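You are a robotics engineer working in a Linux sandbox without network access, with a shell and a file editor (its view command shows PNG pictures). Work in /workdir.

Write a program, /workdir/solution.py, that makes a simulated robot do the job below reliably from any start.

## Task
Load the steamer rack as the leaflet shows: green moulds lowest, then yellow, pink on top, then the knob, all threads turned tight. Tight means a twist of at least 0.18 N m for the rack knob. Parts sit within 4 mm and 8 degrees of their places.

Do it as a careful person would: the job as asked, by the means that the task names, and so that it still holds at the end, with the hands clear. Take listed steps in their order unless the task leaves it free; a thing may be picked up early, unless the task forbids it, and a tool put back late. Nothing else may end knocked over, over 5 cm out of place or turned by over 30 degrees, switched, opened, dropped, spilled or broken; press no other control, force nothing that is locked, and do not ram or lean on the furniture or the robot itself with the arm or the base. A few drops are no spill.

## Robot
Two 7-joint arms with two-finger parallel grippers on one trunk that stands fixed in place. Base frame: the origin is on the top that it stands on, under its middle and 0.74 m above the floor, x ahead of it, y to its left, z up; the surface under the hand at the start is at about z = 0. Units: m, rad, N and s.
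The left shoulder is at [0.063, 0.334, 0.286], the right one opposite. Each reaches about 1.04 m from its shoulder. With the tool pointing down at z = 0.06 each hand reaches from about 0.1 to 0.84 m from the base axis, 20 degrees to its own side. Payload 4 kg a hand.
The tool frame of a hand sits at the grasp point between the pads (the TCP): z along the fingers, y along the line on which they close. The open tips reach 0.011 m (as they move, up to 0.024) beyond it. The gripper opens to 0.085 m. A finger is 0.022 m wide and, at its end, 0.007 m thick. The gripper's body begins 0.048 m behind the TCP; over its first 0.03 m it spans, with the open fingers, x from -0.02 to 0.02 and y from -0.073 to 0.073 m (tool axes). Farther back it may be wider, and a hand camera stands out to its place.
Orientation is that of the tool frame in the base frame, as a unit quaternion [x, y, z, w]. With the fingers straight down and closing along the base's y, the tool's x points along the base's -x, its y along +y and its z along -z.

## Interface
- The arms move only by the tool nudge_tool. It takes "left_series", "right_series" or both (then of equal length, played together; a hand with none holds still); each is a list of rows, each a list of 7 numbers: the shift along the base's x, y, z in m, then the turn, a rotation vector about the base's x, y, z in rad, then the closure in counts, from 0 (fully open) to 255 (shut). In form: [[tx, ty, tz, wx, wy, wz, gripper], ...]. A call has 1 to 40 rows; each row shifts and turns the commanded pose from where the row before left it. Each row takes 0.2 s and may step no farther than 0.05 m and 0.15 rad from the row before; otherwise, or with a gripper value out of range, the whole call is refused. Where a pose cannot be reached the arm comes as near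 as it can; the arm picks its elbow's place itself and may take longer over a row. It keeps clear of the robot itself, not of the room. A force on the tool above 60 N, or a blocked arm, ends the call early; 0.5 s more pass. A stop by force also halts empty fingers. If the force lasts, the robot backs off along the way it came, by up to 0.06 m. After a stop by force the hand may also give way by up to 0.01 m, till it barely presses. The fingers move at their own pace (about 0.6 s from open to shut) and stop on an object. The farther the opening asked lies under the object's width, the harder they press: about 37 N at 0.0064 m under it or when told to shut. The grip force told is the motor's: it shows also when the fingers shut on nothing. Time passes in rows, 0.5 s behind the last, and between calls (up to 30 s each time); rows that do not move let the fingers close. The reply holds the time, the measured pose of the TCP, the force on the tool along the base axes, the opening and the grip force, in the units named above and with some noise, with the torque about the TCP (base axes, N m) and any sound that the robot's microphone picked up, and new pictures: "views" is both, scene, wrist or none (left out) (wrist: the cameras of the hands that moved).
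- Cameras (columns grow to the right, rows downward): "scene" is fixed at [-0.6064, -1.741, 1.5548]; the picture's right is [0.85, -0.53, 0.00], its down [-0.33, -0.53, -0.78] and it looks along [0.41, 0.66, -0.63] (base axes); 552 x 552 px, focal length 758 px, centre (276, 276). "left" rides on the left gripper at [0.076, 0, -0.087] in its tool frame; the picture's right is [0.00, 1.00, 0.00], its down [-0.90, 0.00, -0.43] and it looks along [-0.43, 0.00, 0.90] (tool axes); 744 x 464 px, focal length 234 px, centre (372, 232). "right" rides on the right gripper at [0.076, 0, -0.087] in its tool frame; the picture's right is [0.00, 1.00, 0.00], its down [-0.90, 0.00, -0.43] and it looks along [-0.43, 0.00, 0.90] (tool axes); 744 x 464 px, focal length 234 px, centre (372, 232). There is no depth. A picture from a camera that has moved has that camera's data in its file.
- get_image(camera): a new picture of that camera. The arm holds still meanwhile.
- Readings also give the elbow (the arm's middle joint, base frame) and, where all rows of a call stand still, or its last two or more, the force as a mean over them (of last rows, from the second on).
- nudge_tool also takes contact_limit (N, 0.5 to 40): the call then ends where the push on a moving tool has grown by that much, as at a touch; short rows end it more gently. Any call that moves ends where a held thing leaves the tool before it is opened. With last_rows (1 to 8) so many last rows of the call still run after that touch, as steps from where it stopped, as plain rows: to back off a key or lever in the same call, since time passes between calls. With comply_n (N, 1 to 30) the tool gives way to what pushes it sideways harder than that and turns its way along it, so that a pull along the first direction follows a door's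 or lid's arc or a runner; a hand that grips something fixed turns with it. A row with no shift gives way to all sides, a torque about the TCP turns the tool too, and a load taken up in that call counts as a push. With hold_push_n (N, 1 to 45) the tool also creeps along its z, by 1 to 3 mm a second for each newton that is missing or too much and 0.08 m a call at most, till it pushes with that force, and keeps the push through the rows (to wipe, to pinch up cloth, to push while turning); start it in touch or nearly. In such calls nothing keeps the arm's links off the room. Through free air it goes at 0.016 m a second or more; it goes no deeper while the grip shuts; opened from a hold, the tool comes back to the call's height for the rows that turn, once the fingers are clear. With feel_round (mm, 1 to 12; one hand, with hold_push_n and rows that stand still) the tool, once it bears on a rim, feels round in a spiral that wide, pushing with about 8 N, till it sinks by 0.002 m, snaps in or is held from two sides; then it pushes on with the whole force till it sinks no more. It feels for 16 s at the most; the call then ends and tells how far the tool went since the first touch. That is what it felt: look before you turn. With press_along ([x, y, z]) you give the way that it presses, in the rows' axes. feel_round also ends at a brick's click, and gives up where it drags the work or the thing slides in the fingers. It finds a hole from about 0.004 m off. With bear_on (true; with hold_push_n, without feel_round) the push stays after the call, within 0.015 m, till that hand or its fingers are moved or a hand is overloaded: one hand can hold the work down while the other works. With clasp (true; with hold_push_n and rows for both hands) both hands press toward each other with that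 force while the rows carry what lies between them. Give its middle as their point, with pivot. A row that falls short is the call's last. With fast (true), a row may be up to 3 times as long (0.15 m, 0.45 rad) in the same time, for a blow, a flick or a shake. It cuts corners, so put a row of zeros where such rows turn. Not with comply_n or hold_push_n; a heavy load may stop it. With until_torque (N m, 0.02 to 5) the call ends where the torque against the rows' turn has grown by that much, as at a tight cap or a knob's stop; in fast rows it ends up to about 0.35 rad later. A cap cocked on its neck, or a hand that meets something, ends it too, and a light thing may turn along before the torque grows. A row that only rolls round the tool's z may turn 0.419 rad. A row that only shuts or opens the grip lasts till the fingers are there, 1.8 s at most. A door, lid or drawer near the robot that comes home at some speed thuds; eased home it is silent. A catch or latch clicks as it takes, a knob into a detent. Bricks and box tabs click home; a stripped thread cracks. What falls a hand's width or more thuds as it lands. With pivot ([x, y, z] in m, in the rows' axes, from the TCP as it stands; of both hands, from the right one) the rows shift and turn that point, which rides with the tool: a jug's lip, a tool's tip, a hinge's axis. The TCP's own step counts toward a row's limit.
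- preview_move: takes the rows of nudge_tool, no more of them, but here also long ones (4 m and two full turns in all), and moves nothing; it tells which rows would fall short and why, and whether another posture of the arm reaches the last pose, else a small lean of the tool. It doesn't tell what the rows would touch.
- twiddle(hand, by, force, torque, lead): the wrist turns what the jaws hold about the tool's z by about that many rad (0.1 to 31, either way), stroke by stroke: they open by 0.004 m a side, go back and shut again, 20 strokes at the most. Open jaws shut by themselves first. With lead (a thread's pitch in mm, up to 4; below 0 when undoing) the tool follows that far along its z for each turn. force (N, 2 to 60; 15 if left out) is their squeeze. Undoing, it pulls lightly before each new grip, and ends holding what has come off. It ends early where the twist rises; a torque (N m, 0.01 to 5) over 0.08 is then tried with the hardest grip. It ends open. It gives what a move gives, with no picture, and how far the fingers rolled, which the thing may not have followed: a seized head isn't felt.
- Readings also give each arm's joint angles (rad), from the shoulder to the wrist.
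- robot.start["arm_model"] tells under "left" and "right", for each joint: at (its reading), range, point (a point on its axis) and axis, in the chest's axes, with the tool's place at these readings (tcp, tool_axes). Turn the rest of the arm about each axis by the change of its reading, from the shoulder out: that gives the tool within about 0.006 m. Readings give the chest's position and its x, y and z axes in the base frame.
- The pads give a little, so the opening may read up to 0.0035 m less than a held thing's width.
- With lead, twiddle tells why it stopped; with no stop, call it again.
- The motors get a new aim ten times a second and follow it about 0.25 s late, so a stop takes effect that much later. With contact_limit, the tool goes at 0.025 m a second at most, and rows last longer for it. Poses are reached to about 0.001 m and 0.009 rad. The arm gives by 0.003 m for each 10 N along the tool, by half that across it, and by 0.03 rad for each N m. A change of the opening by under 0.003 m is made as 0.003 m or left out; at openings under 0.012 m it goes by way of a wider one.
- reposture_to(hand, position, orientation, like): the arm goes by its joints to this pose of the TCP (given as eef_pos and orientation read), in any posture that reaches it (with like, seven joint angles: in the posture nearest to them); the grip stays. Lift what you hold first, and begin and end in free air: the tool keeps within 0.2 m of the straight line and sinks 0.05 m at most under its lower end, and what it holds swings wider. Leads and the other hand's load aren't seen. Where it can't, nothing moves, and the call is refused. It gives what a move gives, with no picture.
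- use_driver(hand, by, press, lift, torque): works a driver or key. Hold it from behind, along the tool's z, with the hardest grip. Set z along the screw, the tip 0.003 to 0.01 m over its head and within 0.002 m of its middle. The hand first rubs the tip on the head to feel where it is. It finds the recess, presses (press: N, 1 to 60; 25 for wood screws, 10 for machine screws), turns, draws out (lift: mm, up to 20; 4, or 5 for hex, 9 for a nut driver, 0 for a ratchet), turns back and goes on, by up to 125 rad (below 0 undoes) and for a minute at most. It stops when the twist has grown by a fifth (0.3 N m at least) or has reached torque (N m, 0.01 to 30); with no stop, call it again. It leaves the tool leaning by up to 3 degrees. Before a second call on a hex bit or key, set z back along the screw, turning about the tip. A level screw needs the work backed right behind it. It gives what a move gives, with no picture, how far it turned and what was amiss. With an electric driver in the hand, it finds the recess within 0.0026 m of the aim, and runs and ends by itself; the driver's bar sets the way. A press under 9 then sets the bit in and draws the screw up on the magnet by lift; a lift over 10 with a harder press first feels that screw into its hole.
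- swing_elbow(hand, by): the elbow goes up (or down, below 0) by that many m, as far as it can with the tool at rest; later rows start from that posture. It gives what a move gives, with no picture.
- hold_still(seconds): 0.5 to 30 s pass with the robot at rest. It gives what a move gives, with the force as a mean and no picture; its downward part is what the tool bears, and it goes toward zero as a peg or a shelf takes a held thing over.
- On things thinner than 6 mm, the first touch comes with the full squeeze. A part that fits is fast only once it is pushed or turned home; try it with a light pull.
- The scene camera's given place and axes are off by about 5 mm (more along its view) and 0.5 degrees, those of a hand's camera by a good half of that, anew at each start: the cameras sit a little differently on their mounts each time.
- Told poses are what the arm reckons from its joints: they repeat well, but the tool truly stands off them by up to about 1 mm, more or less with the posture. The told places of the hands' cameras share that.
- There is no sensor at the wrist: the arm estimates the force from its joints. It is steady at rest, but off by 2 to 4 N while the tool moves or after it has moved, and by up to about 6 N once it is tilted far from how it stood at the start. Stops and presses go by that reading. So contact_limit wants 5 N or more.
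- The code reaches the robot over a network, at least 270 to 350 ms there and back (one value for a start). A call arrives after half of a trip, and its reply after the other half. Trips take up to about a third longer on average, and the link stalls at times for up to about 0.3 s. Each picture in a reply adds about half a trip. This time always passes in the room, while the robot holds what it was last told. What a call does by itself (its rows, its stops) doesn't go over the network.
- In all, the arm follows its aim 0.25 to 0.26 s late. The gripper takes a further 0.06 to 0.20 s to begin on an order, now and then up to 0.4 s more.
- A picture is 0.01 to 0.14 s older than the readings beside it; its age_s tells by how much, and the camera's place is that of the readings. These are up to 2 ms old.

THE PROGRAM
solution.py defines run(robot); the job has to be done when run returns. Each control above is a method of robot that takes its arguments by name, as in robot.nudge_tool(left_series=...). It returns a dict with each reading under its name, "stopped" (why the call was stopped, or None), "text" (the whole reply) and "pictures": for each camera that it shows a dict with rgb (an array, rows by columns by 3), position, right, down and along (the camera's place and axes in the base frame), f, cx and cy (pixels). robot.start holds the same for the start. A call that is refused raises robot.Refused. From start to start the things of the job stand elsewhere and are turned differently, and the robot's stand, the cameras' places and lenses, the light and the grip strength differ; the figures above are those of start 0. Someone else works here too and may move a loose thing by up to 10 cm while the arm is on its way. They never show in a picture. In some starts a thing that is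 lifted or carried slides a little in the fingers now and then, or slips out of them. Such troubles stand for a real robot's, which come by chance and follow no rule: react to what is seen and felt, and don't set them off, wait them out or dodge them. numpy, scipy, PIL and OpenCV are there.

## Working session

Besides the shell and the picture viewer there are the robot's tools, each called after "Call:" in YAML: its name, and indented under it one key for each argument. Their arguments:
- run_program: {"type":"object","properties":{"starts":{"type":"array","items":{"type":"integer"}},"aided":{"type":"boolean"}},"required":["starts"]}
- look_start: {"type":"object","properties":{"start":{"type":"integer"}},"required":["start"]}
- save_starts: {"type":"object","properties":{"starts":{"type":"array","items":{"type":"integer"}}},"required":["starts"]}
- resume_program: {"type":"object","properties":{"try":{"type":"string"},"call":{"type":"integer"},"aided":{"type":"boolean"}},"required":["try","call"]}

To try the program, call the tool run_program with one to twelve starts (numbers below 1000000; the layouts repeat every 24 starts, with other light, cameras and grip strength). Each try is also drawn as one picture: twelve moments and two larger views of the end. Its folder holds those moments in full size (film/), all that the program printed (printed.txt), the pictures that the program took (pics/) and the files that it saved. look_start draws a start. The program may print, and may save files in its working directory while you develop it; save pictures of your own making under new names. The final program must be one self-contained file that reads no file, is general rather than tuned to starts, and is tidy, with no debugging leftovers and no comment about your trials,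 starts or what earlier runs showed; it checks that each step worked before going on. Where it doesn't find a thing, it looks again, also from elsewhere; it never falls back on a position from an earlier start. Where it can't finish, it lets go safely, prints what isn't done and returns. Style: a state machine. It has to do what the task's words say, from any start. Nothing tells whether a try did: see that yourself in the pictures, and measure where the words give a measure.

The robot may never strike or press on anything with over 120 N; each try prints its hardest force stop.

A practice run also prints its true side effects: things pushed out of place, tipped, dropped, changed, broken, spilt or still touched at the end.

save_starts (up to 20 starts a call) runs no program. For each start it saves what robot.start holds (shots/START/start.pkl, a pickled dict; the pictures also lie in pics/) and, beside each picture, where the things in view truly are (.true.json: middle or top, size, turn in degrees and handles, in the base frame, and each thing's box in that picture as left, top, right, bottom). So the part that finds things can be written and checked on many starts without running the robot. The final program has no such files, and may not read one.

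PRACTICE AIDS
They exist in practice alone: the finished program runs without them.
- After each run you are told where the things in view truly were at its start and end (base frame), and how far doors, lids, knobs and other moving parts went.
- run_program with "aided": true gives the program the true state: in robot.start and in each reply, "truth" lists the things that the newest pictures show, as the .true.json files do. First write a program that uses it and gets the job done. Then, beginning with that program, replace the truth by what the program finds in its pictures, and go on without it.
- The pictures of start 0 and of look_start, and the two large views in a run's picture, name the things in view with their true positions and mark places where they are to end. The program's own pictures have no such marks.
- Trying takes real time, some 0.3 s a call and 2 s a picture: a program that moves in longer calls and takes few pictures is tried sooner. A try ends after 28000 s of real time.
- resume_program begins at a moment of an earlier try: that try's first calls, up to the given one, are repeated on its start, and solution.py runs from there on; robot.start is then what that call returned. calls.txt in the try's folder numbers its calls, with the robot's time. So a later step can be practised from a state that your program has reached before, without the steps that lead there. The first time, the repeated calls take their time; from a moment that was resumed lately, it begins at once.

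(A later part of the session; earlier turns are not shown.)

```bash
cd /workdir; cat src/g_job.py
```

```text
# -------------------------------------------------------------------------------------- the job

STEPS = (["plate"] + ["green mould"] * 3 + ["spacer", "plate"] + ["yellow mould"] * 3
         + ["spacer", "plate"] + ["pink mould"] * 3 + ["knob"])
SURVEY_VIEWS = (("right", (0.33, -0.04, 0.36), 0), ("right", (0.3, -0.16, 0.36), -90), ("right", (0.3, -0.45, 0.36), 180),
                ("left", (0.38, 0.22, 0.33), 0), ("left", (0.32, -0.05, 0.36), 90), ("left", (0.33, 0.25, 0.36), 180))
MORE_VIEWS = (("right", (0.1, -0.6, 0.36), 90), ("right", (-0.12, -0.17, 0.36), -60), ("right", (-0.18, -0.4, 0.36), 0),
              ("left", (0.2, 0.2, 0.36), -90), ("left", (0.45, 0.3, 0.33), -90), ("right", (0.42, -0.2, 0.36), 90))
ANYWHERE = [(0.3, 0, 1.0, 0, ROD_TOP + 0.005)]      # a post for a rod that has not been seen yet
TOUCH = 8                                            # N; ends a move that meets something
SQUEEZE = {"mould": 0.004, "plate": 0.012, "spacer": 0.012, "knob": 0.012}     # opening asked under the width
PITCH, THREAD_TURNS = 0.0015, 6
PUSH = 14                                            # N, on the knob while it is tightened
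TIGHT = 0.45                                         # N m; the 0.18 asked for, with room for the reading's error
MOST_SETBACKS = 8                                    # for any one step
MOST_RELAYS = 5                                      # moves of a part from one place on the table to another


def best_sighted(sightings, wanted):
    """The wanted parts, as far as they were sighted, each where it was seen most and best."""
    groups = []
    for score, part in sorted(sightings, key=lambda entry: -entry[0]):
        group = next((g for g in groups if g[1].name == part.name and length(g[1].xy - part.xy) < 0.02), None)
        if group:
            group[0] += score - 0.4
        else:
            groups.append([score - 0.4, part])
    parts = []
    for weight, part in sorted(groups, key=lambda group: -group[0]):
        if (weight > 0.22 and sum(other.name == part.name for other in parts) < wanted.count(part.name)
                and not any(overlap(part, other) for other in parts)):
            parts.append(part)
    return parts


def view_over(arm, part):
    return arm.side, (*part.xy, 0.3), math.degrees(arm.pose[3])


def overlap(part, other):
    return length(part.xy - other.xy) < 0.8 * (RADIUS[part.kind] + RADIUS[other.kind])


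def same(part, other):
    return part.name == other.name and length(part.xy - other.xy) < 0.01


def is_hub(part, plate):
    """Whether what looks like a spacer is a plate's hub."""
    return (part.kind, plate.kind) == ("spacer", "plate") and length(part.xy - plate.xy) < 0.02


class Job:
    """The state machine: each state does its work and gives the next state, or None at the end."""

    def __init__(self, robot):
        self.robot, self.room, readings = robot, Room(), dict(robot.start)
        self.arms = {side: Arm(robot, side, readings, self.room) for side in ("left", "right")}
        self.arms["left"].other, self.arms["right"].other = self.arms["right"], self.arms["left"]
        self.foot = None
        self.loose, self.rack = [], []               # parts on the table, and those on the rack
        self.vacant = []                             # parts as they stood before they were taken
        self.fallen = {}                             # for the names of parts that may lie anyhow, a view of that place
        self.rack_in_doubt = False
        self.way = self.transfer = None
        self.hold = None                             # the held part's underside, in the tool frame
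        self.realignments = 0
        self.turns = None                            # of the knob, while it is being screwed on
        self.views_taken, self.setbacks, self.relays = Counter(), Counter(), Counter()

    def run(self):
        state = self.survey
        while state:
            try:
                state = state()
            except Exception as trouble:             # whatever went wrong, the hands are still to end clear
                print(f"{state.__name__}: {trouble}")
                self.setbacks[len(self.rack)] += 1
                if state == self.give_up:
                    return
                state = self.recover if self.setbacks[len(self.rack)] <= MOST_SETBACKS else self.give_up

    # -- what is known of the table

    def posts(self, without=None):
        if self.foot is None:
            return ANYWHERE
        return posts_of([part for part in (self.foot, *self.rack, *self.loose) if part is not without])

    def missing(self):
        return list(Counter(STEPS[len(self.rack):]) - Counter(part.name for part in self.loose))

    @property
    def top_plate(self):
        return next((part for part in self.rack[::-1] if part.kind == "plate"), None)

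    def make_way(self, arm):
        """Parks an arm; if it cannot get there, the other has to work round it."""
        try:
            arm.park(self.posts())
        except Trouble as trouble:
            print(f"parking: {trouble}")

    def look_from(self, side, eye, azimuth):
        """A picture from about there, or else from as far as the arm has come."""
        arm = self.arms[side]
        self.views_taken[side, eye, azimuth] += 1
        self.make_way(arm.other)
        try:
            arm.stand_over(np.array(eye), math.radians(azimuth), self.posts())
        except Trouble as trouble:
            print(f"looking round: {trouble}")
        return arm.shot()

    def notice(self, shot):
        """Takes note of parts that a picture shows in a new place; tells whether there are any."""
        for part in self.rack:
            shot.hide(covering_balls(part))
        known = self.loose + ([] if self.rack else [self.foot])
        found = detect(shot, 0.5)
        unseen = [part for part in known if not part.tip and not any(same(part, seen) for _, seen in found)]
        for part, (_, seen) in product(self.loose, found):
            if same(part, seen) and not part.tip and length(seen.xy - shot.eye[:2]) < 0.02:     # seen best from straight above
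                part.xy = seen.xy
        changed = False
        for score, seen in found:
            taken = any(overlap(part, seen) and (part not in unseen or same(part, seen) or is_hub(seen, part)) for part in known)
            if score < 0.6 or taken or not confirmed(shot, seen):
                continue
            former = [part for part in unseen if part.name == seen.name and length(part.xy - seen.xy) < STRAYING]
            seen.views = [shot]
            if seen.name in self.missing():
                self.loose.append(seen)
            elif former:
                part = min(former, key=lambda part: length(part.xy - shot.eye[:2]))
                part.xy, part.yaw, part.views = seen.xy, seen.yaw, seen.views
                unseen.remove(part)
            else:
                continue
            changed = True
        return changed

    def notice_fallen(self, shot):
        """Takes note of missing parts that a picture shows in any attitude, among those that are known."""
        for part in self.loose:
            shot.hide_part(part)
        for name in self.missing():
            part = name != "plate" and find_fallen(shot, name)
            if part and not any(overlap(part, other) for other in self.loose):
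                self.loose.append(part)
                self.fallen[name] = view_over(shot.arm, part)

    def sight_loose(self, shot, part):
        """A part on the table as a close look shows it; None if it is not there."""
        if part.name in self.fallen and part.kind != "plate":
            score, seen = sight_fallen(shot, part)
            if seen.tip or part.tip:
                return seen if score > 0.5 else None
        seen = replace(part)
        if measure_below(shot, seen) < 0.4 or not same(part, seen):
            return None
        fit([shot] + [view for view in part.views if view.arm is shot.arm], [seen], (3, 2), height=True)
        seen.base = np.clip(seen.base, 0, TRAY_FLOOR)
        fit([shot], [seen], (3, 2))
        return seen

    def sight_rack(self, shot, astray=False):
        """Measures the uppermost plate, which turns freely, or the bare foot; tells whether it was seen."""
        disc, stack = self.top_plate or self.foot, [self.foot, *self.rack]
        tier = stack.index(disc)
        filled = [length(holes(disc) - part.xy).argmin() for part in stack[tier:] if part.kind == "mould"]
        seen = sight_disc(shot, disc, filled, astray)
        self.rack_in_doubt = seen is None
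        if seen:
            spin = turn(2, seen.yaw - disc.yaw)[:2, :2]
            for part in stack[tier + 1:]:
                part.xy = seen.xy + spin @ (part.xy - disc.xy)
            if length(seen.xy - self.foot.xy) > 0.003:
                for part in stack[:tier]:
                    part.xy = part.xy + seen.xy - disc.xy
            disc.xy, disc.yaw = seen.xy, seen.yaw
        return not self.rack_in_doubt

    # -- states: finding the parts

    def survey(self):
        """Looks over the whole table, and finds from that how the cameras truly sit on the hands."""
        first = Shot(self.arms["left"], self.robot.start["pictures"]["left"])
        self.room.fit_round([part for _, part in detect(first, 0.5) if part.kind == "plate"])
        sightings, overview = [], []
        for count, view in enumerate(SURVEY_VIEWS + MORE_VIEWS, 1):
            overview.append(self.look_from(*view))
            sightings += detect(overview[-1], 0.5)
            parts = best_sighted(sightings, STEPS + ["foot"])
            self.room.fit_round(parts)
            if count >= len(SURVEY_VIEWS) and len(parts) > len(STEPS):
                break
        if not {"foot", "plate", "mould"} <= {part.kind for part in parts}:
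            raise Trouble("the rack's foot and the trays were not all found")
        for side in ("right", "left"):
            views = [shot for shot in overview if shot.arm.side == side]
            marks = [part for part in parts if part.kind in ("plate", "foot") or (part.kind, side) == ("mould", "right")]
            fit(views, marks, (8, 5, 3, 2), mount=True)
            for part in parts:
                part.views = part.views + views
                if part.kind in ("spacer", "knob"):
                    fit(views, [part], (6, 3, 2))
        self.foot = next(part for part in parts if part.kind == "foot")
        self.loose = [part for part in parts if part is not self.foot]
        return self.search

    def search(self):
        """Looks again, view by view, till the rack and all that it still needs have been seen."""
        near = self.transfer.arm.position[:2] if self.transfer else self.foot.xy
        views = sorted(SURVEY_VIEWS + MORE_VIEWS, key=lambda view: 0.15 * self.views_taken[view] + length(view[1][:2] - near))
        if self.rack_in_doubt:
            views.insert(0, (self.transfer.arm.side, (*self.foot.xy, 0.36), 0))
        if self.transfer:
            views[:0] = [None] + [self.fallen[name] for name in self.missing() if name in self.fallen]
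        while self.rack_in_doubt or self.missing():
            if not views:
                print("not found:", ", ".join(self.missing()) or "the rack")
                return self.give_up
            view = views.pop(0)
            shot = self.look_from(*view) if view else self.transfer.arm.shot()      # first from where the hand is
            if self.rack_in_doubt:
                self.sight_rack(shot, astray=True)
            self.notice(shot)
            if self.fallen:
                self.notice_fallen(shot)
        return self.choose

    # -- states: planning

    def goals(self):
        """The places on the rack that the next part may go to."""
        name, xy, plate = STEPS[len(self.rack)], self.foot.xy, self.top_plate
        if name == "plate" and plate:
            return [Part(name, xy, plate.base + TIER, plate.yaw)]
        if name == "plate":
            return [Part(name, xy, COLLAR_TOP, handiest_yaw(self.arms["right"], self.foot, self.posts()))]
        if name in ("spacer", "knob"):
            return [Part(name, xy, plate.top)]
        return [seated_mould(plate, hole, name.split()[0]) for hole in holes(plate)
                if not any(part.name == name and length(part.xy - hole) < 0.02 for part in self.rack)]

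    def direct(self, arms, parts, goals, patience, boldness=0.0):
        """A way to a transfer to one of the goals, for the first of these arms and parts that has one."""
        for arm, part in product(arms, parts):
            arm.boldness = boldness
            way = arm.way_to(islice(transfer_aims(arm, part, goals, self.posts(part), patience), 8), self.posts(), 2 * patience)
            if way:
                return way
        return None

    def stops(self, part):
        """The part as it would stand in places left by others, or close by on the bare table."""
        vacated = [replace(part, xy=spot.xy, base=spot.base, views=[]) for spot in self.vacant
                   if RADIUS[spot.kind] >= RADIUS[part.kind]]
        around = np.vstack([part.xy + far * heading(np.arange(12) * TAU / 12) for far in (0.08, 0.13)])
        close_by = [replace(part, xy=xy, base=0.0, views=[]) for xy in around if self.room.is_bare(xy, RADIUS[part.kind])]
        space = RADIUS[part.kind] + (0.03 if part.tip else 0.005)
        for stops, count in ((vacated, 4), (close_by, 8)) if self.relays[len(self.rack)] < MOST_RELAYS else ():
            free = [stop for stop in stops if all(length(stop.xy - other.xy) > space + RADIUS[other.kind]
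                                                  for other in (self.foot, *self.loose) if other is not part)]
            yield from sorted(free, key=lambda stop: length(stop.xy - (0.33, -0.2 if part.kind == "mould" else 0.1)))[:count]

    def relay(self, arms, parts, goals):
        """A way to a transfer to a stop, from which the part can then be taken to a goal."""
        for part in parts:
            for stop, yaw in product(self.stops(part), AZIMUTHS[::6] if part.lying else [part.yaw]):
                stop = replace(stop, yaw=yaw)
                onward = (aim for arm in arms for aim in transfer_aims(arm, stop, goals, self.posts(part), 15))
                way = any(onward) and self.direct(arms, [part], [stop], 25)
                if way:
                    return way
        return None

    def choose(self):
        """Picks the next part, the arm for it and its way."""
        if len(self.rack) == len(STEPS):
            return self.finish
        name = STEPS[len(self.rack)]
        arms = [self.arms[side] for side in (("right", "left") if "mould" in name else ("left", "right"))]
        first = arms[0].kin.shoulder[:2] if "mould" in name else self.foot.xy
        named = sorted((part for part in self.loose if part.name == name), key=lambda part: length(part.xy - first))
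        parts, goals = [part for part in named if not part.tip], self.goals()
        if not parts:                                # it has to be turned over first, by a quarter turn at a time
            parts = named[:1]
            goals = [replace(stop, tip=0.0 if stop.lying else math.pi / 2) for stop in self.stops(parts[0])]
        self.make_way(arms[1])
        self.way = self.direct(arms[:1], parts, goals, 20)
        if self.way is None:
            self.make_way(arms[0])
            self.way = (self.direct(arms[1:], parts, goals, 20) or self.relay(arms, parts, goals)
                        or self.direct(arms, parts, goals, 100) or self.direct(arms, parts, goals, 50, BOLD))
        if self.way is None:
            self.loose = [part for part in self.loose if part.name != name]
            raise Trouble(f"no way was found to bring a {name} to the rack")
        self.transfer = self.way.aim.purpose
        self.relays[len(self.rack)] += not self.transfer.goal.racked
        return self.approach

    # -- states: one transfer

    def approach(self):
        """Brings the camera over the part and measures it."""
        move = self.transfer
        arm, part = move.arm, move.part
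        arm.set_opening(WIDTH[part.kind] + PLAY)
        arm.go(self.way.legs, self.posts(), ahead=move.legs())
        shot = arm.shot()
        if self.notice(shot):
            return self.choose
        seen = self.sight_loose(shot, part)
        if seen is None:
            self.loose.remove(part)
            arm.shunned.append(move.pick)
            raise Trouble(f"the {part.name} is not where it was")
        spin = wrap(seen.yaw - part.yaw, math.pi if part.kind == "spacer" else TAU) * part.lying
        as_planned = abs(seen.tip - part.tip) < 0.5 and abs(spin) < 0.3 and same(part, seen)
        vars(part).update(vars(seen))
        if not as_planned:
            raise Trouble(f"the {part.name} lies otherwise than it seemed")
        move.pick = grip_pose(part, move.pick[3] + spin, move.pick[4])
        return self.grasp

    def grasp(self):
        move = self.transfer
        arm, part = move.arm, move.part
        self.loose.remove(part)
        arm.move(raised(move.pick, arm.pose[2] - move.pick[2]), raised(move.pick, 0.025))
        if arm.glide(move.pick, contact_limit=TOUCH):
            arm.shunned.append(move.pick)
            raise Trouble(f"the fingers met something on their way down to the {part.name}")
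        arm.grip(WIDTH[part.kind], SQUEEZE[part.kind])
        self.hold = (np.r_[part.xy, part.base] - arm.position) @ arm.axes
        self.vacant.append(part)
        self.check_grip()
        return self.carry

    def check_grip(self):
        arm, part = self.transfer.arm, self.transfer.part
        if not arm.holds(WIDTH[part.kind]):
            raise Trouble(f"the {part.name} is not in the fingers")

    def held(self):
        """The part in the fingers, as it stands now."""
        move = self.transfer
        place = move.arm.position + move.arm.axes @ self.hold
        return replace(move.part, xy=place[:2], base=place[2], yaw=move.part.yaw + wrap(move.arm.pose[3] - move.pick[3]))

    def pose_for(self, base):
        """The pose that brings the held part to this height over its goal."""
        move, held = self.transfer, self.held()
        return move.arm.pose + np.r_[move.goal.xy - held.xy, base - held.base, 0, 0]

    def carry(self):
        move = self.transfer
        move.arm.move(raised(move.pick, 0.01), step=0.006)
        move.arm.move(move.carry[0])
        move.arm.go(legs_of(move.carry), self.posts(), ahead=[move.placing()])
        self.check_grip()
        self.realignments = 0
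        return self.set_down if move.part.tip else self.align

    def set_down(self):
        """Lowers a part that had fallen over by feel; how it comes to rest remains to be seen."""
        move = self.transfer
        move.arm.move(raised(move.place, 0.015))
        move.arm.glide(raised(move.place, -0.02), contact_limit=TOUCH)
        self.let_go()
        return self.search

    def align(self):
        """Measures the part in the fingers, and its goal, with the same camera."""
        move = self.transfer
        arm, goal = move.arm, move.goal
        if move.screwed:
            arm.move(sighting_pose(goal.xy, arm.pose))
        shot, held, expected = arm.shot(), self.held(), goal.xy
        match = measure_held(shot, held)
        if match > 0.3 and (held.kind != "knob" or length(held.xy - self.held().xy) > 0.0015):
            self.hold = (np.r_[held.xy, held.base] - arm.position) @ arm.axes
        shot.hide_part(held)
        if goal.racked and not self.sight_rack(shot):
            arm.shunned.append(move.place)
            raise Trouble("the rack is not where it was")
        if move.threaded:
            goal.xy = self.foot.xy = sight_rod(shot, self.foot.xy)
        elif goal.racked:
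            goal.xy = min(holes(self.top_plate), key=lambda hole: length(hole - goal.xy))
        off = length(goal.xy - (expected if move.screwed else held.xy))
        arm.move(self.pose_for(self.held().base))
        self.realignments += 1
        return self.align if off > 0.003 and self.realignments < 3 else self.seat

    def seat(self):
        """Lowers the part by feel, over the rod or into its hole."""
        move = self.transfer
        arm, goal = move.arm, move.goal
        stopped = move.threaded and arm.glide(self.pose_for(ROD_TOP + 0.006), contact_limit=TOUCH)
        stopped = stopped or arm.glide(self.pose_for(goal.base - 0.001), contact_limit=TOUCH)
        self.check_grip()
        if self.held().base > (ROD_TOP - 0.002 if move.screwed else goal.base + 0.009):
            arm.shunned.append(move.place)
            self.rack_in_doubt = True
            raise Trouble(f"the {goal.name} did not go down to its place: {stopped}")
        move.place, self.turns = arm.pose, 0.0 if move.screwed else None
        return self.screw if move.screwed else self.release

    def release(self):
        move = self.transfer
        move.arm.set_opening(WIDTH[move.part.kind] + PLAY)
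        self.hold = self.turns = None
        (self.rack if move.goal.racked else self.loose).append(move.goal)
        move.arm.move(way_out(move.goal, move.arm.pose))
        return self.check if move.goal.racked and not move.screwed else self.choose

    def shows_in_place(self, shot, part):
        return self.sight_rack(shot) and (part.kind != "mould" or part.colour == colour_name(
            shot.colours(part.xy, part.top, (0.005, 0.011, 0.017)), share=0.5))

    def check(self):
        """Looks whether the part stays in its place on the rack; if in doubt, also from other sides."""
        arm, goal = self.transfer.arm, self.transfer.goal
        for by in (0, 1.0, -2.0):
            if by:
                arm.stand_over(np.r_[goal.xy, 0.35], arm.pose[3] + by, self.posts())
            if self.shows_in_place(arm.shot(), goal):
                return self.choose
        self.rack.remove(goal)
        raise Trouble(f"the {goal.name} is not seen in its place")

    # -- states: the knob

    def regrip(self, roll, stroke):
        """Takes the knob afresh, with the hand at this roll from where it set it on, and room for a stroke."""
        arm, place = self.transfer.arm, self.transfer.place
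        arm.set_opening(WIDTH["knob"] + PLAY)
        place = raised(place, -PITCH * min(self.turns, THREAD_TURNS))
        start, end = turned(place, wrap(arm.pose[3] - place[3])), turned(place, roll)
        arm.move(start)
        arm.go(legs_between([start, end]), self.posts(), ahead=legs_between([end, turned(end, stroke)]))
        arm.grip(WIDTH["knob"], SQUEEZE["knob"])
        self.check_grip()

    def twist(self, by, **options):
        """Rolls the hand with the knob; tells whether the twist has stopped it."""
        arm = self.transfer.arm
        start = arm.pose
        stopped = arm.glide(turned(start, by), **options)
        self.turns += wrap(start[3] - arm.pose[3]) / TAU
        return "torque" in (stopped or "")

    def screw(self):
        """Runs the knob down its thread, stroke by stroke, till it is nearly home."""
        while self.turns < THREAD_TURNS - 0.2:
            self.regrip(0, -STROKE)
            if self.twist(-min(STROKE, TAU * (THREAD_TURNS - 0.1 - self.turns)), until_torque=TIGHT + 0.1):
                break
        return self.tighten

    def pressed_tight(self):
        """A slow stroke, pressing on the knob so that the rack's foot does not spin along."""
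        arm = self.transfer.arm
        self.regrip(-0.5, -0.45)
        tight = self.twist(-0.45, swing=0.018, hold_push_n=PUSH, until_torque=TIGHT)
        arm.set_opening(WIDTH["knob"] + PLAY)
        if not tight:                                # the push has left the commanded pose lower
            arm.glide(raised(arm.pose, 0.0005 * PUSH))
            arm.aim = arm.position, arm.axes
        return tight

    def tighten(self):
        """The knob is tight once the twist has stopped two strokes running."""
        if self.turns > THREAD_TURNS + 2:
            print("The knob turns without getting tight.")
            return self.unscrew
        if not (self.pressed_tight() and self.pressed_tight()):
            return self.screw
        if self.turns < THREAD_TURNS - 2:
            print("The knob jams before it is down.")
            return self.unscrew
        return self.release

    def unscrew(self):
        """Takes a knob that has not run true off its thread again."""
        while self.turns > -1:
            self.regrip(-STROKE, STROKE)
            self.twist(STROKE)
        self.turns = None
        raise Trouble("the knob has to be set on afresh")

    def finish(self):
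        print("The rack is loaded and its knob is tight.")
        self.retire()

    def retire(self):
        for arm in self.arms.values():
            self.make_way(arm)

    # -- states: after a setback

    def recover(self):
        """Sets down what is still held where it came from, and gets the hand clear."""
        if self.turns is not None:
            return self.screw
        if self.holding():
            self.put_back()
        elif self.hold is not None and self.fell_home():
            return self.release
        self.let_go()
        return self.search if self.foot else self.survey

    def fell_home(self):
        """Whether a part that has left the fingers must have dropped straight into its place."""
        move, part = self.transfer, self.held()
        lined_up = length(part.xy - move.goal.xy) < 0.004
        return lined_up and move.goal.racked and (not move.threaded or part.base < ROD_TOP) and not move.screwed

    def holding(self):
        return self.hold is not None and self.transfer.arm.holds(WIDTH[self.transfer.part.kind])

    def put_back(self):
        move = self.transfer
        arm, part = move.arm, move.part
        way = move.carry[length(move.carry[:, :2] - arm.pose[:2]).argmin()::-1].copy()
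        way[:, 3] += arm.pose[3] - way[0, 3] - wrap(arm.pose[3] - way[0, 3])
        arm.go(legs_of([arm.pose, raised(arm.pose, max(way[0, 2] - arm.pose[2], 0)), *way]), self.posts())
        move.goal = part
        arm.move(self.pose_for(self.held().base))
        arm.glide(self.pose_for(part.base - 0.001), contact_limit=TOUCH)
        self.loose.append(part)

    def let_go(self):
        if self.transfer:
            arm, part = self.transfer.arm, self.transfer.part
            if self.hold is not None and part not in self.loose:
                self.fallen[part.name] = view_over(arm, self.held())
            arm.set_opening(WIDTH[part.kind] + PLAY)
            self.hold = None
            arm.rise(self.posts())

    def give_up(self):
        """Lowers what is held till it rests on something, lets go, and gets the hands clear."""
        print("Not done:", ", ".join(STEPS[len(self.rack):]))
        try:
            if self.holding() and self.turns is None:
                arm = self.transfer.arm
                arm.glide(raised(arm.pose, -self.held().base), contact_limit=TOUCH)
            self.let_go()
        except Trouble as trouble:
            print(f"letting go: {trouble}")
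        self.retire()


def run(robot):
    Job(robot).run()
```

```bash
cd /workdir; cat src/c_arm.py
```

```text
# ------------------------------------------------------------------------------- moving an arm

ARM_MARGIN = 0.012                                   # least distance of a link from anything
JOINT_MARGIN = 0.22                                  # least angle left to a joint limit
LEAST_AGILITY = 0.055
BOLD = 0.3                                           # the ease by which margins are cut where there is no other way
AMPLE = 0.7                                          # more ease than this is no better
SWING_COST = 0.04
CRUISE = ROD_TOP + 0.055                             # the empty hand travels at least this high
COURSES = ("round", "wide", "straight")
PARKING = {"left": ((0.28, 0.5), (0.34, 0.29), (0.27, 0.3)), "right": ((0.13, -0.61), (0.1, -0.56))}

STRIDE = np.array([0.14, 0.14, 0.06, 0.75, 0.3])     # the longest leg of a detour
DETOUR_BOUNDS = (-0.1, -0.7, 0.17, -np.inf, -0.3), (0.52, 0.55, 0.36, np.inf, 1.0)


@dataclass
class Reach:
    """Postures that the arm can be in at the end of some legs.  Each has what it costs to get
    there, the number of the posture that it set out from, and the elbow's rise before each leg."""
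    q: np.ndarray
    cost: np.ndarray
    origin: np.ndarray
    rises: np.ndarray

    @classmethod
    def of(cls, q, cost=0.0):
        q = np.atleast_2d(q)
        return cls(q, np.zeros(len(q)) + cost, np.arange(len(q)), np.zeros((len(q), 0)))

    def take(self, which):
        return Reach(self.q[which], self.cost[which], self.origin[which], self.rises[which])

    def thinned(self):
        """Without the postures that are close to a cheaper one."""
        kept, left = [], np.argsort(self.cost)
        while len(left):
            kept.append(left[0])
            left = left[length(self.q[left] - self.q[left[0]]) > 0.14]
        return self.take(kept)


@dataclass
class Aim:
    """A pose for the empty hand, the legs that are to follow, and the postures there that allow them."""
    pose: np.ndarray
    onward: list
    postures: np.ndarray
    cost: float
    purpose: object = None


@dataclass
class Way:
    aim: Aim
    legs: list
    cost: float


def apart(postures, others):
    """How far each posture is from each of the others; the joints that carry the arm count most."""
    weights = (1.5, 4, 0.7, 2.5, 0.3, 0.5, 0.2)
    return cdist(postures * weights, others * weights)


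def most_novel(postures, known, count):
    """The numbers of those postures that are most unlike the known ones and each other."""
    novelty, chosen = apart(postures, known).min(1), []
    while len(chosen) < min(count, len(postures)):
        chosen.append(novelty.argmax())
        novelty = np.minimum(novelty, apart(postures, postures[chosen[-1:]])[:, 0])
    return chosen


def legs_of(path):
    """Cuts a path of the hand into short legs, between which the elbow may be swung."""
    poses = resample(path, 0.035, 0.15)
    cuts = np.linspace(0, len(poses) - 1, math.ceil((len(poses) - 1) / 5) + 1).round().astype(int)
    return [poses[a:b + 1] for a, b in zip(cuts, cuts[1:])]


def upright_midway(path):
    """The same path with the hand held upright in its middle, where it then rolls more easily."""
    return np.c_[path[:, :4], path[:, 4] * np.clip(np.abs(np.linspace(-2.5, 2.5, len(path))) - 1, 0, 1)]


def strain(ease):
    return np.maximum(AMPLE - ease, 0) ** 2


def legs_between(poses):
    return [resample(ends, 0.035, 0.15) for ends in zip(poses, poses[1:])]


class Detours:
    """A tree of routes for the empty hand, which branch out from the postures of some aims.

    They unwind a joint, or bring the elbow over the top of its circle, which no swing does."""

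    def __init__(self, arm, aims, posts):
        self.arm, self.posts = arm, posts
        self.aims = [aim for aim in aims for _ in aim.postures]
        self.routes = [aim.pose[None] for aim in self.aims]
        self.q, self.cost = np.vstack([aim.postures for aim in aims]), np.array([aim.cost for aim in self.aims])
        self.staleness = np.zeros(len(self.q))

    def grow(self, wanted):
        """Adds random legs to the routes that end near the wanted postures or in new ground."""
        arm, posts, draw = self.arm, self.posts, self.arm.draw
        parents = np.argsort(self.staleness)[:25]
        self.staleness[parents] += 0.5
        reach = Reach.of(self.q[parents], self.cost[parents])
        least = arm.outset(reach, posts) if len(self.q) < 50 else 0.05
        reach = arm.swung(reach, posts, least, 0)
        reach = reach.take(draw.integers(len(reach.q), size=600))
        starts = np.array([self.routes[k][-1] for k in parents[reach.origin]])
        ends = np.clip(starts + STRIDE * draw.uniform(-1, 1, starts.shape), *DETOUR_BOUNDS)
        reach, free = arm.followed(reach, np.linspace(starts, ends, 6), posts, least)
        kept = np.flatnonzero(free)[most_novel(reach.q[free], self.q, 90)]
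        kept = kept[arm.passes(np.linspace(starts[kept], ends[kept], 12), posts)]
        reach = reach.take(kept)
        self.aims += [self.aims[k] for k in parents[reach.origin]]
        self.routes += [np.vstack([self.routes[k], end]) for k, end in zip(parents[reach.origin], ends[kept])]
        self.staleness = np.r_[self.staleness, apart(reach.q, wanted).min(1) - 3 * apart(reach.q, self.q).min(1)]
        self.q, self.cost = np.vstack([self.q, reach.q]), np.r_[self.cost, reach.cost]
        return np.arange(len(self.q) - len(kept), len(self.q))


class Arm:
    """One arm: its readings, its clearance in the room, and its moves.

    The hand goes exactly along the rows that it is given, while the elbow drifts along.  The shelf
    is too low for the elbow, so it is swung aside, with the hand at rest, wherever that is needed."""

    def __init__(self, robot, side, readings, room):
        self.robot, self.side, self.readings, self.room = robot, side, readings, room
        self.kin = Kinematics(robot.start["arm_model"][side], np.array(robot.start["chest position"]))
        self.column = (*self.kin.shoulder[:2], 0.05, 0, 0.34)
        self.housing = (*self.kin.shoulder[:2], 0.08, 0.18, 0.34)      # of the shoulder, whichever way it is turned
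        self.other = None
        self.aim = self.position, self.axes          # the commanded pose
        self.closure = 0
        self.mount = np.zeros(6)                     # the camera's true place on its mount
        self.boldness = 0.0                          # of the way that it is on
        self.shunned = []                            # grips that have not worked
        self.draw = np.random.default_rng(0)

    @property
    def q(self):
        return np.array(self.readings[self.side + "_joint angles"])

    @property
    def position(self):
        return np.array(self.readings[self.side + "_eef_pos"])

    @property
    def axes(self):
        return Rotation.from_quat(self.readings[self.side + "_orientation"]).as_matrix()

    @property
    def opening(self):
        return self.readings[self.side + "_opening"]

    @property
    def pose(self):
        """The commanded pose as (x, y, z, azimuth, tilt)."""
        position, axes = self.aim
        azimuth = bearing(axes[:, 1]) - math.pi / 2
        return np.r_[position, azimuth, math.atan2(-axes[:2, 2] @ heading(azimuth), -axes[2, 2])]

    @property
    def grip_force(self):
        return self.readings[self.side + "_finger_force"]

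    def holds(self, width):
        return self.grip_force > 2 and abs(self.opening - width) < 0.008

    # -- clearance

    def outline(self):
        """A few balls that cover the whole arm as it stands now."""
        links, tcp, tool = self.kin.links(self.q)
        hand = np.vstack([WRIST_BALLS, BRACKET_BALLS, (0, 0.035, -0.06, 0.045), (0, -0.035, -0.06, 0.045),
                          (0, 0, -0.01, 0.055)])
        return np.vstack([links, carried(hand, tcp, tool)])

    def surroundings_gap(self, balls, posts):
        return np.minimum.reduce([self.room.gap(balls), ball_gap(balls, self.other.outline()),
                                  post_gap(balls, [self.column, self.other.column, self.other.housing, *posts])])

    def eases(self, q, posts):
        """How freely each joint and each piece of arm and wrist stands in these postures.

        Below 0 a margin is broken."""
        valid = np.isfinite(q).all(-1)
        links, tcp, tool = self.kin.links(q[valid])
        wrist = carried(WRIST_BALLS, tcp, tool)
        gaps = self.surroundings_gap(np.concatenate([links, wrist], -2), [post for post in posts if post[4] > 0.1])
        gaps[:, :8] = np.minimum(gaps[:, :8], links[..., 2] - links[..., 3] - Room.CLUTTER)
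        gaps[:, 8:] = np.minimum(gaps[:, 8:], ball_gap(wrist, links[:, :3]))
        slack = self.kin.slack(q[valid]) - JOINT_MARGIN
        untangled = np.minimum(slack[:, [2, 4]].min(1) / 1.4, AMPLE + q[valid, 1] * self.kin.sense[1])
        eases = np.full(valid.shape + (9 + gaps.shape[1],), -10.0)
        eases[valid] = np.c_[slack / 0.25, np.maximum(untangled, 0.2),
                             (self.kin.agility(q[valid]) - LEAST_AGILITY) / 0.06, (gaps - ARM_MARGIN) / 0.03]
        return eases + self.boldness

    def standing_ease(self, poses, posts):
        """The ease at each pose with the best place of the elbow, however the rolling joints are wound."""
        return np.delete(self.eases(self.kin.postures(poses), posts), [0, 2, 4, 6, 7], -1).min(-1).max(-1)

    def hand_gap(self, poses, opening, posts, load=()):
        """The clearance of the fingers, and of what they hold, at each pose."""
        balls = np.vstack([finger_balls(opening), BRACKET_BALLS, *load])
        return self.surroundings_gap(carried(balls, poses[..., :3], tool_axes(poses)), posts).min(-1)

    # -- planning

    def aim_at(self, pose, onward, cost, posts, purpose=None):
        """The aim, if any posture at this pose lets the arm go on along the legs."""
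        q = self.kin.postures(pose[None])[0]
        q = np.vstack([q, q * (1, -1, 1, 1, 1, 1, 1) + (math.pi, 0, math.pi, 0, 0, 0, 0)])
        if self.q[5] * self.kin.sense[5] < 0:        # the wrist is bent the other way
            q = np.vstack([q, q * (1, 1, 1, 1, 1, -1, 1) + (0, 0, 0, 0, math.pi, 0, math.pi)])
        q = wrap(q[self.eases(wrap(q), posts).min(-1) >= 0])
        end = len(q) and self.rehearse(Reach.of(q), onward, posts)
        return Aim(pose, onward, q[np.unique(end.origin)], cost, purpose) if end else None

    def outset(self, reach, posts):
        """The least eases for the first legs: what stands too tight may stay so, but get no worse."""
        return np.minimum(self.eases(reach.q, posts).max(0) - 0.05, 0)

    def swung(self, reach, posts, least, leeway):
        """These postures, and all that a swing of the elbow leads to."""
        q = self.kin.swings(reach.q, leeway)[1:]
        eases, rises = self.eases(q, posts), self.kin.elbow_height(q) - self.kin.elbow_height(reach.q)
        costs = SWING_COST * (1 + (np.abs(rises) < 0.02)) + 0.1 * np.abs(rises) + 0.2 * np.maximum.accumulate(strain(eases.min(-1)))
        worth = np.logical_and.accumulate((eases >= least).all(-1)) & (np.abs(rises) > 0.012)
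        before, none = reach.take(np.r_[np.arange(len(reach.q)), np.nonzero(worth)[2]]), 0 * reach.cost
        return Reach(np.vstack([reach.q, q[worth]]), before.cost + np.r_[none, costs[worth]], before.origin,
                     np.column_stack([before.rises, np.r_[none, rises[worth]]]))

    def followed(self, reach, leg, posts, least):
        """Where a leg takes these postures, and which of them have room all along it."""
        track = self.kin.follow(reach.q, leg)
        eases = self.eases(track, posts)
        return (replace(reach, q=track[-1], cost=reach.cost + 0.005 * len(leg) + strain(eases.min(-1)).mean(0)),
                (eases >= least).all((0, 2)))

    def rehearse(self, reach, legs, posts, leeway=0.0):
        """Plays legs through on the model, with every swing before each; None if there is no way."""
        outset = self.outset(reach, posts)
        for count, leg in enumerate(legs):
            least = np.minimum(outset * (count < 2), -leeway)
            reach, free = self.followed(self.swung(reach, posts, least, leeway).thinned(), leg, posts, least)
            if not free.any():
                return None
            reach = reach.take(free)
        return reach

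    def bearing_change(self, start, end):
        """By how much the arm turns about its column between two places."""
        return bearing(end[:2] - self.kin.shoulder[:2]) - bearing(start[:2] - self.kin.shoulder[:2])

    def winding(self, twist):
        """About how far the last joint turns, if the hand is turned by this much against the arm."""
        return -self.kin.sense[6] * twist

    def path(self, start, end, level, ramp, course):
        """A path of the hand between two poses: straight, round the arm's column, or wider round it.

        Over the share `ramp` of the way at each end the hand goes to and from the level."""
        share = np.linspace(0, 1, 10)
        path = start + share[:, None] * (end - start)
        if course != "straight":
            column = self.kin.shoulder[:2]
            radius = np.interp(share, (0, 1), length(path[[0, -1], :2] - column))
            radius += 0.09 * np.sin(math.pi * share) * (course == "wide")
            angle = bearing(start[:2] - column) + share * self.bearing_change(start, end)
            path[:, :2] = column + radius[:, None] * heading(angle)
        path[:, 2] = np.interp(share, (0, ramp, 1 - ramp, 1), (start[2], level, level, end[2])) if ramp else level
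        return np.vstack([start, path, end])

    def passes(self, paths, posts):
        """Whether the empty hand has room along these paths, given by their poses along the first axis."""
        least = min(ARM_MARGIN, self.hand_gap(self.pose, self.opening, posts) - 0.002)
        return self.hand_gap(paths, self.opening, posts).min(0) >= least

    def plain_paths(self, start, end, posts, least_ease):
        """Those of the usual paths between two poses that seem to have room for the empty hand."""
        for ramp in (1 / 3, 0):
            for course in COURSES:
                path = self.path(start, end, max(CRUISE, (start[2] + end[2]) / 2), ramp, course)
                rolling = abs(end[3] - start[3] - self.bearing_change(start, end)) > 1 and min(start[4], end[4]) > 0.2
                for path in (upright_midway(path), path) if rolling else (path,):
                    if self.passes(resample(path, 0.015, 0.1), posts) and self.standing_ease(path[2:-2], posts).min() >= least_ease:
                        yield path

    def completed(self, q, route, return_route, aim, posts):
        """The way along a route that ends in this posture, plainly on to the end of the aim's
        return route, with the wrist going either way round, and back along that."""
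        reach, start, target = Reach.of(q), route[-1], return_route[-1]
        before, after = legs_between(route), legs_between(return_route[::-1])
        unturned = start[3] + self.bearing_change(start, target)
        rolls = {by: abs(q[6] + self.winding(by)) for by in wrap(target[3] - unturned) + TAU * np.arange(-1, 2)}
        for by in sorted((by for by in rolls if rolls[by] < 3.8), key=rolls.get):
            end = np.r_[target[:3], unturned + by, target[4]]
            for path in islice(self.plain_paths(start, end, posts, self.outset(reach, posts).min()), 1 if before or after else 3):
                there = self.rehearse(reach, legs_of(path), posts)
                done = there and self.rehearse(there, after + aim.onward, posts)
                if done:
                    return Way(aim, before + legs_of(path) + after, aim.cost + done.cost.min() + 0.1 * len(before))
                if there:
                    break
        return None

    def detour_to(self, aims, posts, patience):
        """Grows routes from the arm and from the aims in turn, and tries to join those that come close."""
        out, back = Detours(self, [Aim(self.pose, [], self.q[None], 0.0)], posts), Detours(self, aims, posts)
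        for count in range(patience):
            outs, backs = (np.arange(len(out.q)), back.grow(out.q)) if count % 2 else (out.grow(back.q), np.arange(len(back.q)))
            gaps = apart(out.q[outs], back.q[backs])
            guess = np.where(gaps < 2, gaps + 0.3 * (out.cost[outs, None] + back.cost[backs]), np.inf)
            for _ in range(3):
                if np.isfinite(guess).any():
                    row, column = np.unravel_index(guess.argmin(), guess.shape)
                    guess[row], guess[:, column], i, k = np.inf, np.inf, outs[row], backs[column]
                    way = self.completed(out.q[i], out.routes[i], back.routes[k], back.aims[k], posts)
                    if way:
                        return way
        return None

    def way_to(self, aims, posts, patience):
        """The cheapest way found to one of these aims, which come the likeliest first; or None."""
        tried, ways = [], []
        for aim in aims:
            tried.append(aim)
            ways += filter(None, [self.completed(self.q, self.pose[None], aim.pose[None], aim, posts)])
            if ways and min(way.cost for way in ways) < aim.cost + 0.8 + 0.3 * len(tried):
                break
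        if tried and not ways:
            return self.detour_to(tried, posts, patience)
        return min(ways, key=lambda way: way.cost, default=None)

    # -- moves

    def call(self, control, **arguments):
        try:
            self.readings.update(control(**arguments))
        except self.robot.Refused as refusal:
            raise Trouble(f"the {self.side} arm refused a move: {refusal}") from refusal
        if self.readings["stopped"]:
            self.aim = self.position, self.axes
        return self.readings["stopped"]

    def rows(self, poses):
        positions = np.vstack([self.aim[0], poses[:, :3]])
        axes = np.concatenate([self.aim[1][None], tool_axes(poses)])
        turns = Rotation.from_matrix(axes[1:] @ transposed(axes[:-1])).as_rotvec()
        return [[*map(float, row), self.closure] for row in np.hstack([np.diff(positions, axis=0), turns])]

    def glide(self, *corners, step=0.03, swing=0.13, **options):
        """Moves the tool through these poses; gives the reason if it was stopped on the way."""
        corners = np.vstack([self.pose, *corners])
        corners[:, 3] = np.unwrap(corners[:, 3])
        poses = resample(corners, step, swing, ease=True)[1:]
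        for piece in np.array_split(poses, math.ceil(len(poses) / 40)):
            rows = self.rows(piece)
            self.aim = piece[-1, :3], tool_axes(piece[-1])
            stopped = self.call(self.robot.nudge_tool, **{self.side + "_series": rows}, **options)
            if stopped:
                return stopped
        return None

    def move(self, *corners, **options):
        """A glide through free air, which has to arrive."""
        stopped = self.glide(*corners, **options)
        if stopped or length(self.position - self.aim[0]) > 0.006:
            self.aim = self.position, self.axes
            raise Trouble(f"the {self.side} hand did not arrive: {stopped or 'it fell short'}")

    def swing(self, rise):
        before = self.q
        stopped = self.call(self.robot.swing_elbow, hand=self.side, by=float(rise + math.copysign(0.003, rise)))
        if stopped or length(self.q - before) < 0.025:
            raise Trouble(f"the {self.side} elbow did not swing: {stopped or 'it fell short'}")

    def go(self, legs, posts, ahead=()):
        """Goes along these legs, and leaves the elbow where it is needed for the legs ahead."""
        legs, swings = list(legs), 0
        while legs or ahead:
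            tries = (self.rehearse(Reach.of(self.q), [*legs, *ahead], posts, leeway) for leeway in (0, 0.15, 0.35))
            reach = next(filter(None, tries), None)
            if reach is None or swings > 4:
                raise Trouble(f"the {self.side} arm has no room to go on")
            rises = reach.rises[(reach.cost + 0.05 * swings * (reach.rises[:, 0] != 0)).argmin()]
            if rises[0]:
                self.swing(rises[0])
                swings += 1
            elif legs:
                count = min(np.r_[np.flatnonzero(rises), len(legs), 4])
                self.move(*(leg[1:] for leg in legs[:count]))
                legs, swings = legs[count:], 0
            else:
                break

    def set_opening(self, opening):
        self.closure = int(np.clip(round(255 * (1 - opening / FULLY_OPEN)), 0, 255))
        self.call(self.robot.nudge_tool, **{self.side + "_series": [[0.0] * 6 + [self.closure]]})

    def grip(self, width, squeeze):
        """Shuts the fingers on a thing this wide, and a little further if they press only feebly."""
        self.set_opening(width - squeeze)
        if self.holds(width) and self.grip_force < 12:
            self.set_opening(width - squeeze - 0.004)

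    def rise(self, posts):
        """Lifts the hand straight up, clear of the parts round it."""
        pose = self.pose
        top = max([Room.CLUTTER] + [top for x, y, radius, _, top in posts if length(pose[:2] - (x, y)) < radius + 0.08])
        if pose[2] < top + 0.04:
            self.glide(raised(pose, top + 0.04 - pose[2]), contact_limit=15)

    def shot(self):
        return Shot(self, self.robot.get_image(camera=self.side)["pictures"][self.side])

    # -- places to stand

    def stand_at(self, poses, posts, dislike, patience):
        """Takes the empty hand to the least disliked of these poses that it finds a way to."""
        for self.boldness in (0.0, BOLD):
            ease = np.minimum(self.standing_ease(poses, posts), (self.hand_gap(poses, self.opening, posts) - ARM_MARGIN) / 0.03)
            order = [k for k in np.argsort(dislike + 2 * strain(ease)) if ease[k] >= 0]
            way = self.way_to(filter(None, (self.aim_at(poses[k], [], dislike[k], posts) for k in order[:6])), posts, patience)
            if way:
                self.go(way.legs, posts)
                return
        raise Trouble(f"the {self.side} arm finds no way to where it should stand")

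    def stand_over(self, eye, azimuth, posts):
        """Brings the camera to this point, looking down, with the hand near this azimuth."""
        poses = np.array([(0, 0, 0, azimuth + by, tilt) for by in np.arange(12) * TAU / 12 for tilt in (0.1, 0.3)])
        poses[:, :3] = eye - tool_axes(poses) @ CAMERA
        self.stand_at(poses, posts, np.abs(wrap(poses[:, 3] - azimuth)), 40)

    def park(self, posts):
        """Folds the arm away to its own side of the table."""
        places = np.array(PARKING[self.side])
        if length(places - self.position[:2]).min() > 0.02 or self.position[2] < CRUISE - 0.02:
            start = self.pose
            poses = np.array([(*place, CRUISE, start[3] + self.bearing_change(start, place) + by, 0)
                              for place in places for by in (0, 0.7, -0.7, 1.4, -1.4)])
            self.stand_at(poses, posts, 0.1 * np.arange(len(poses)), 150)
```

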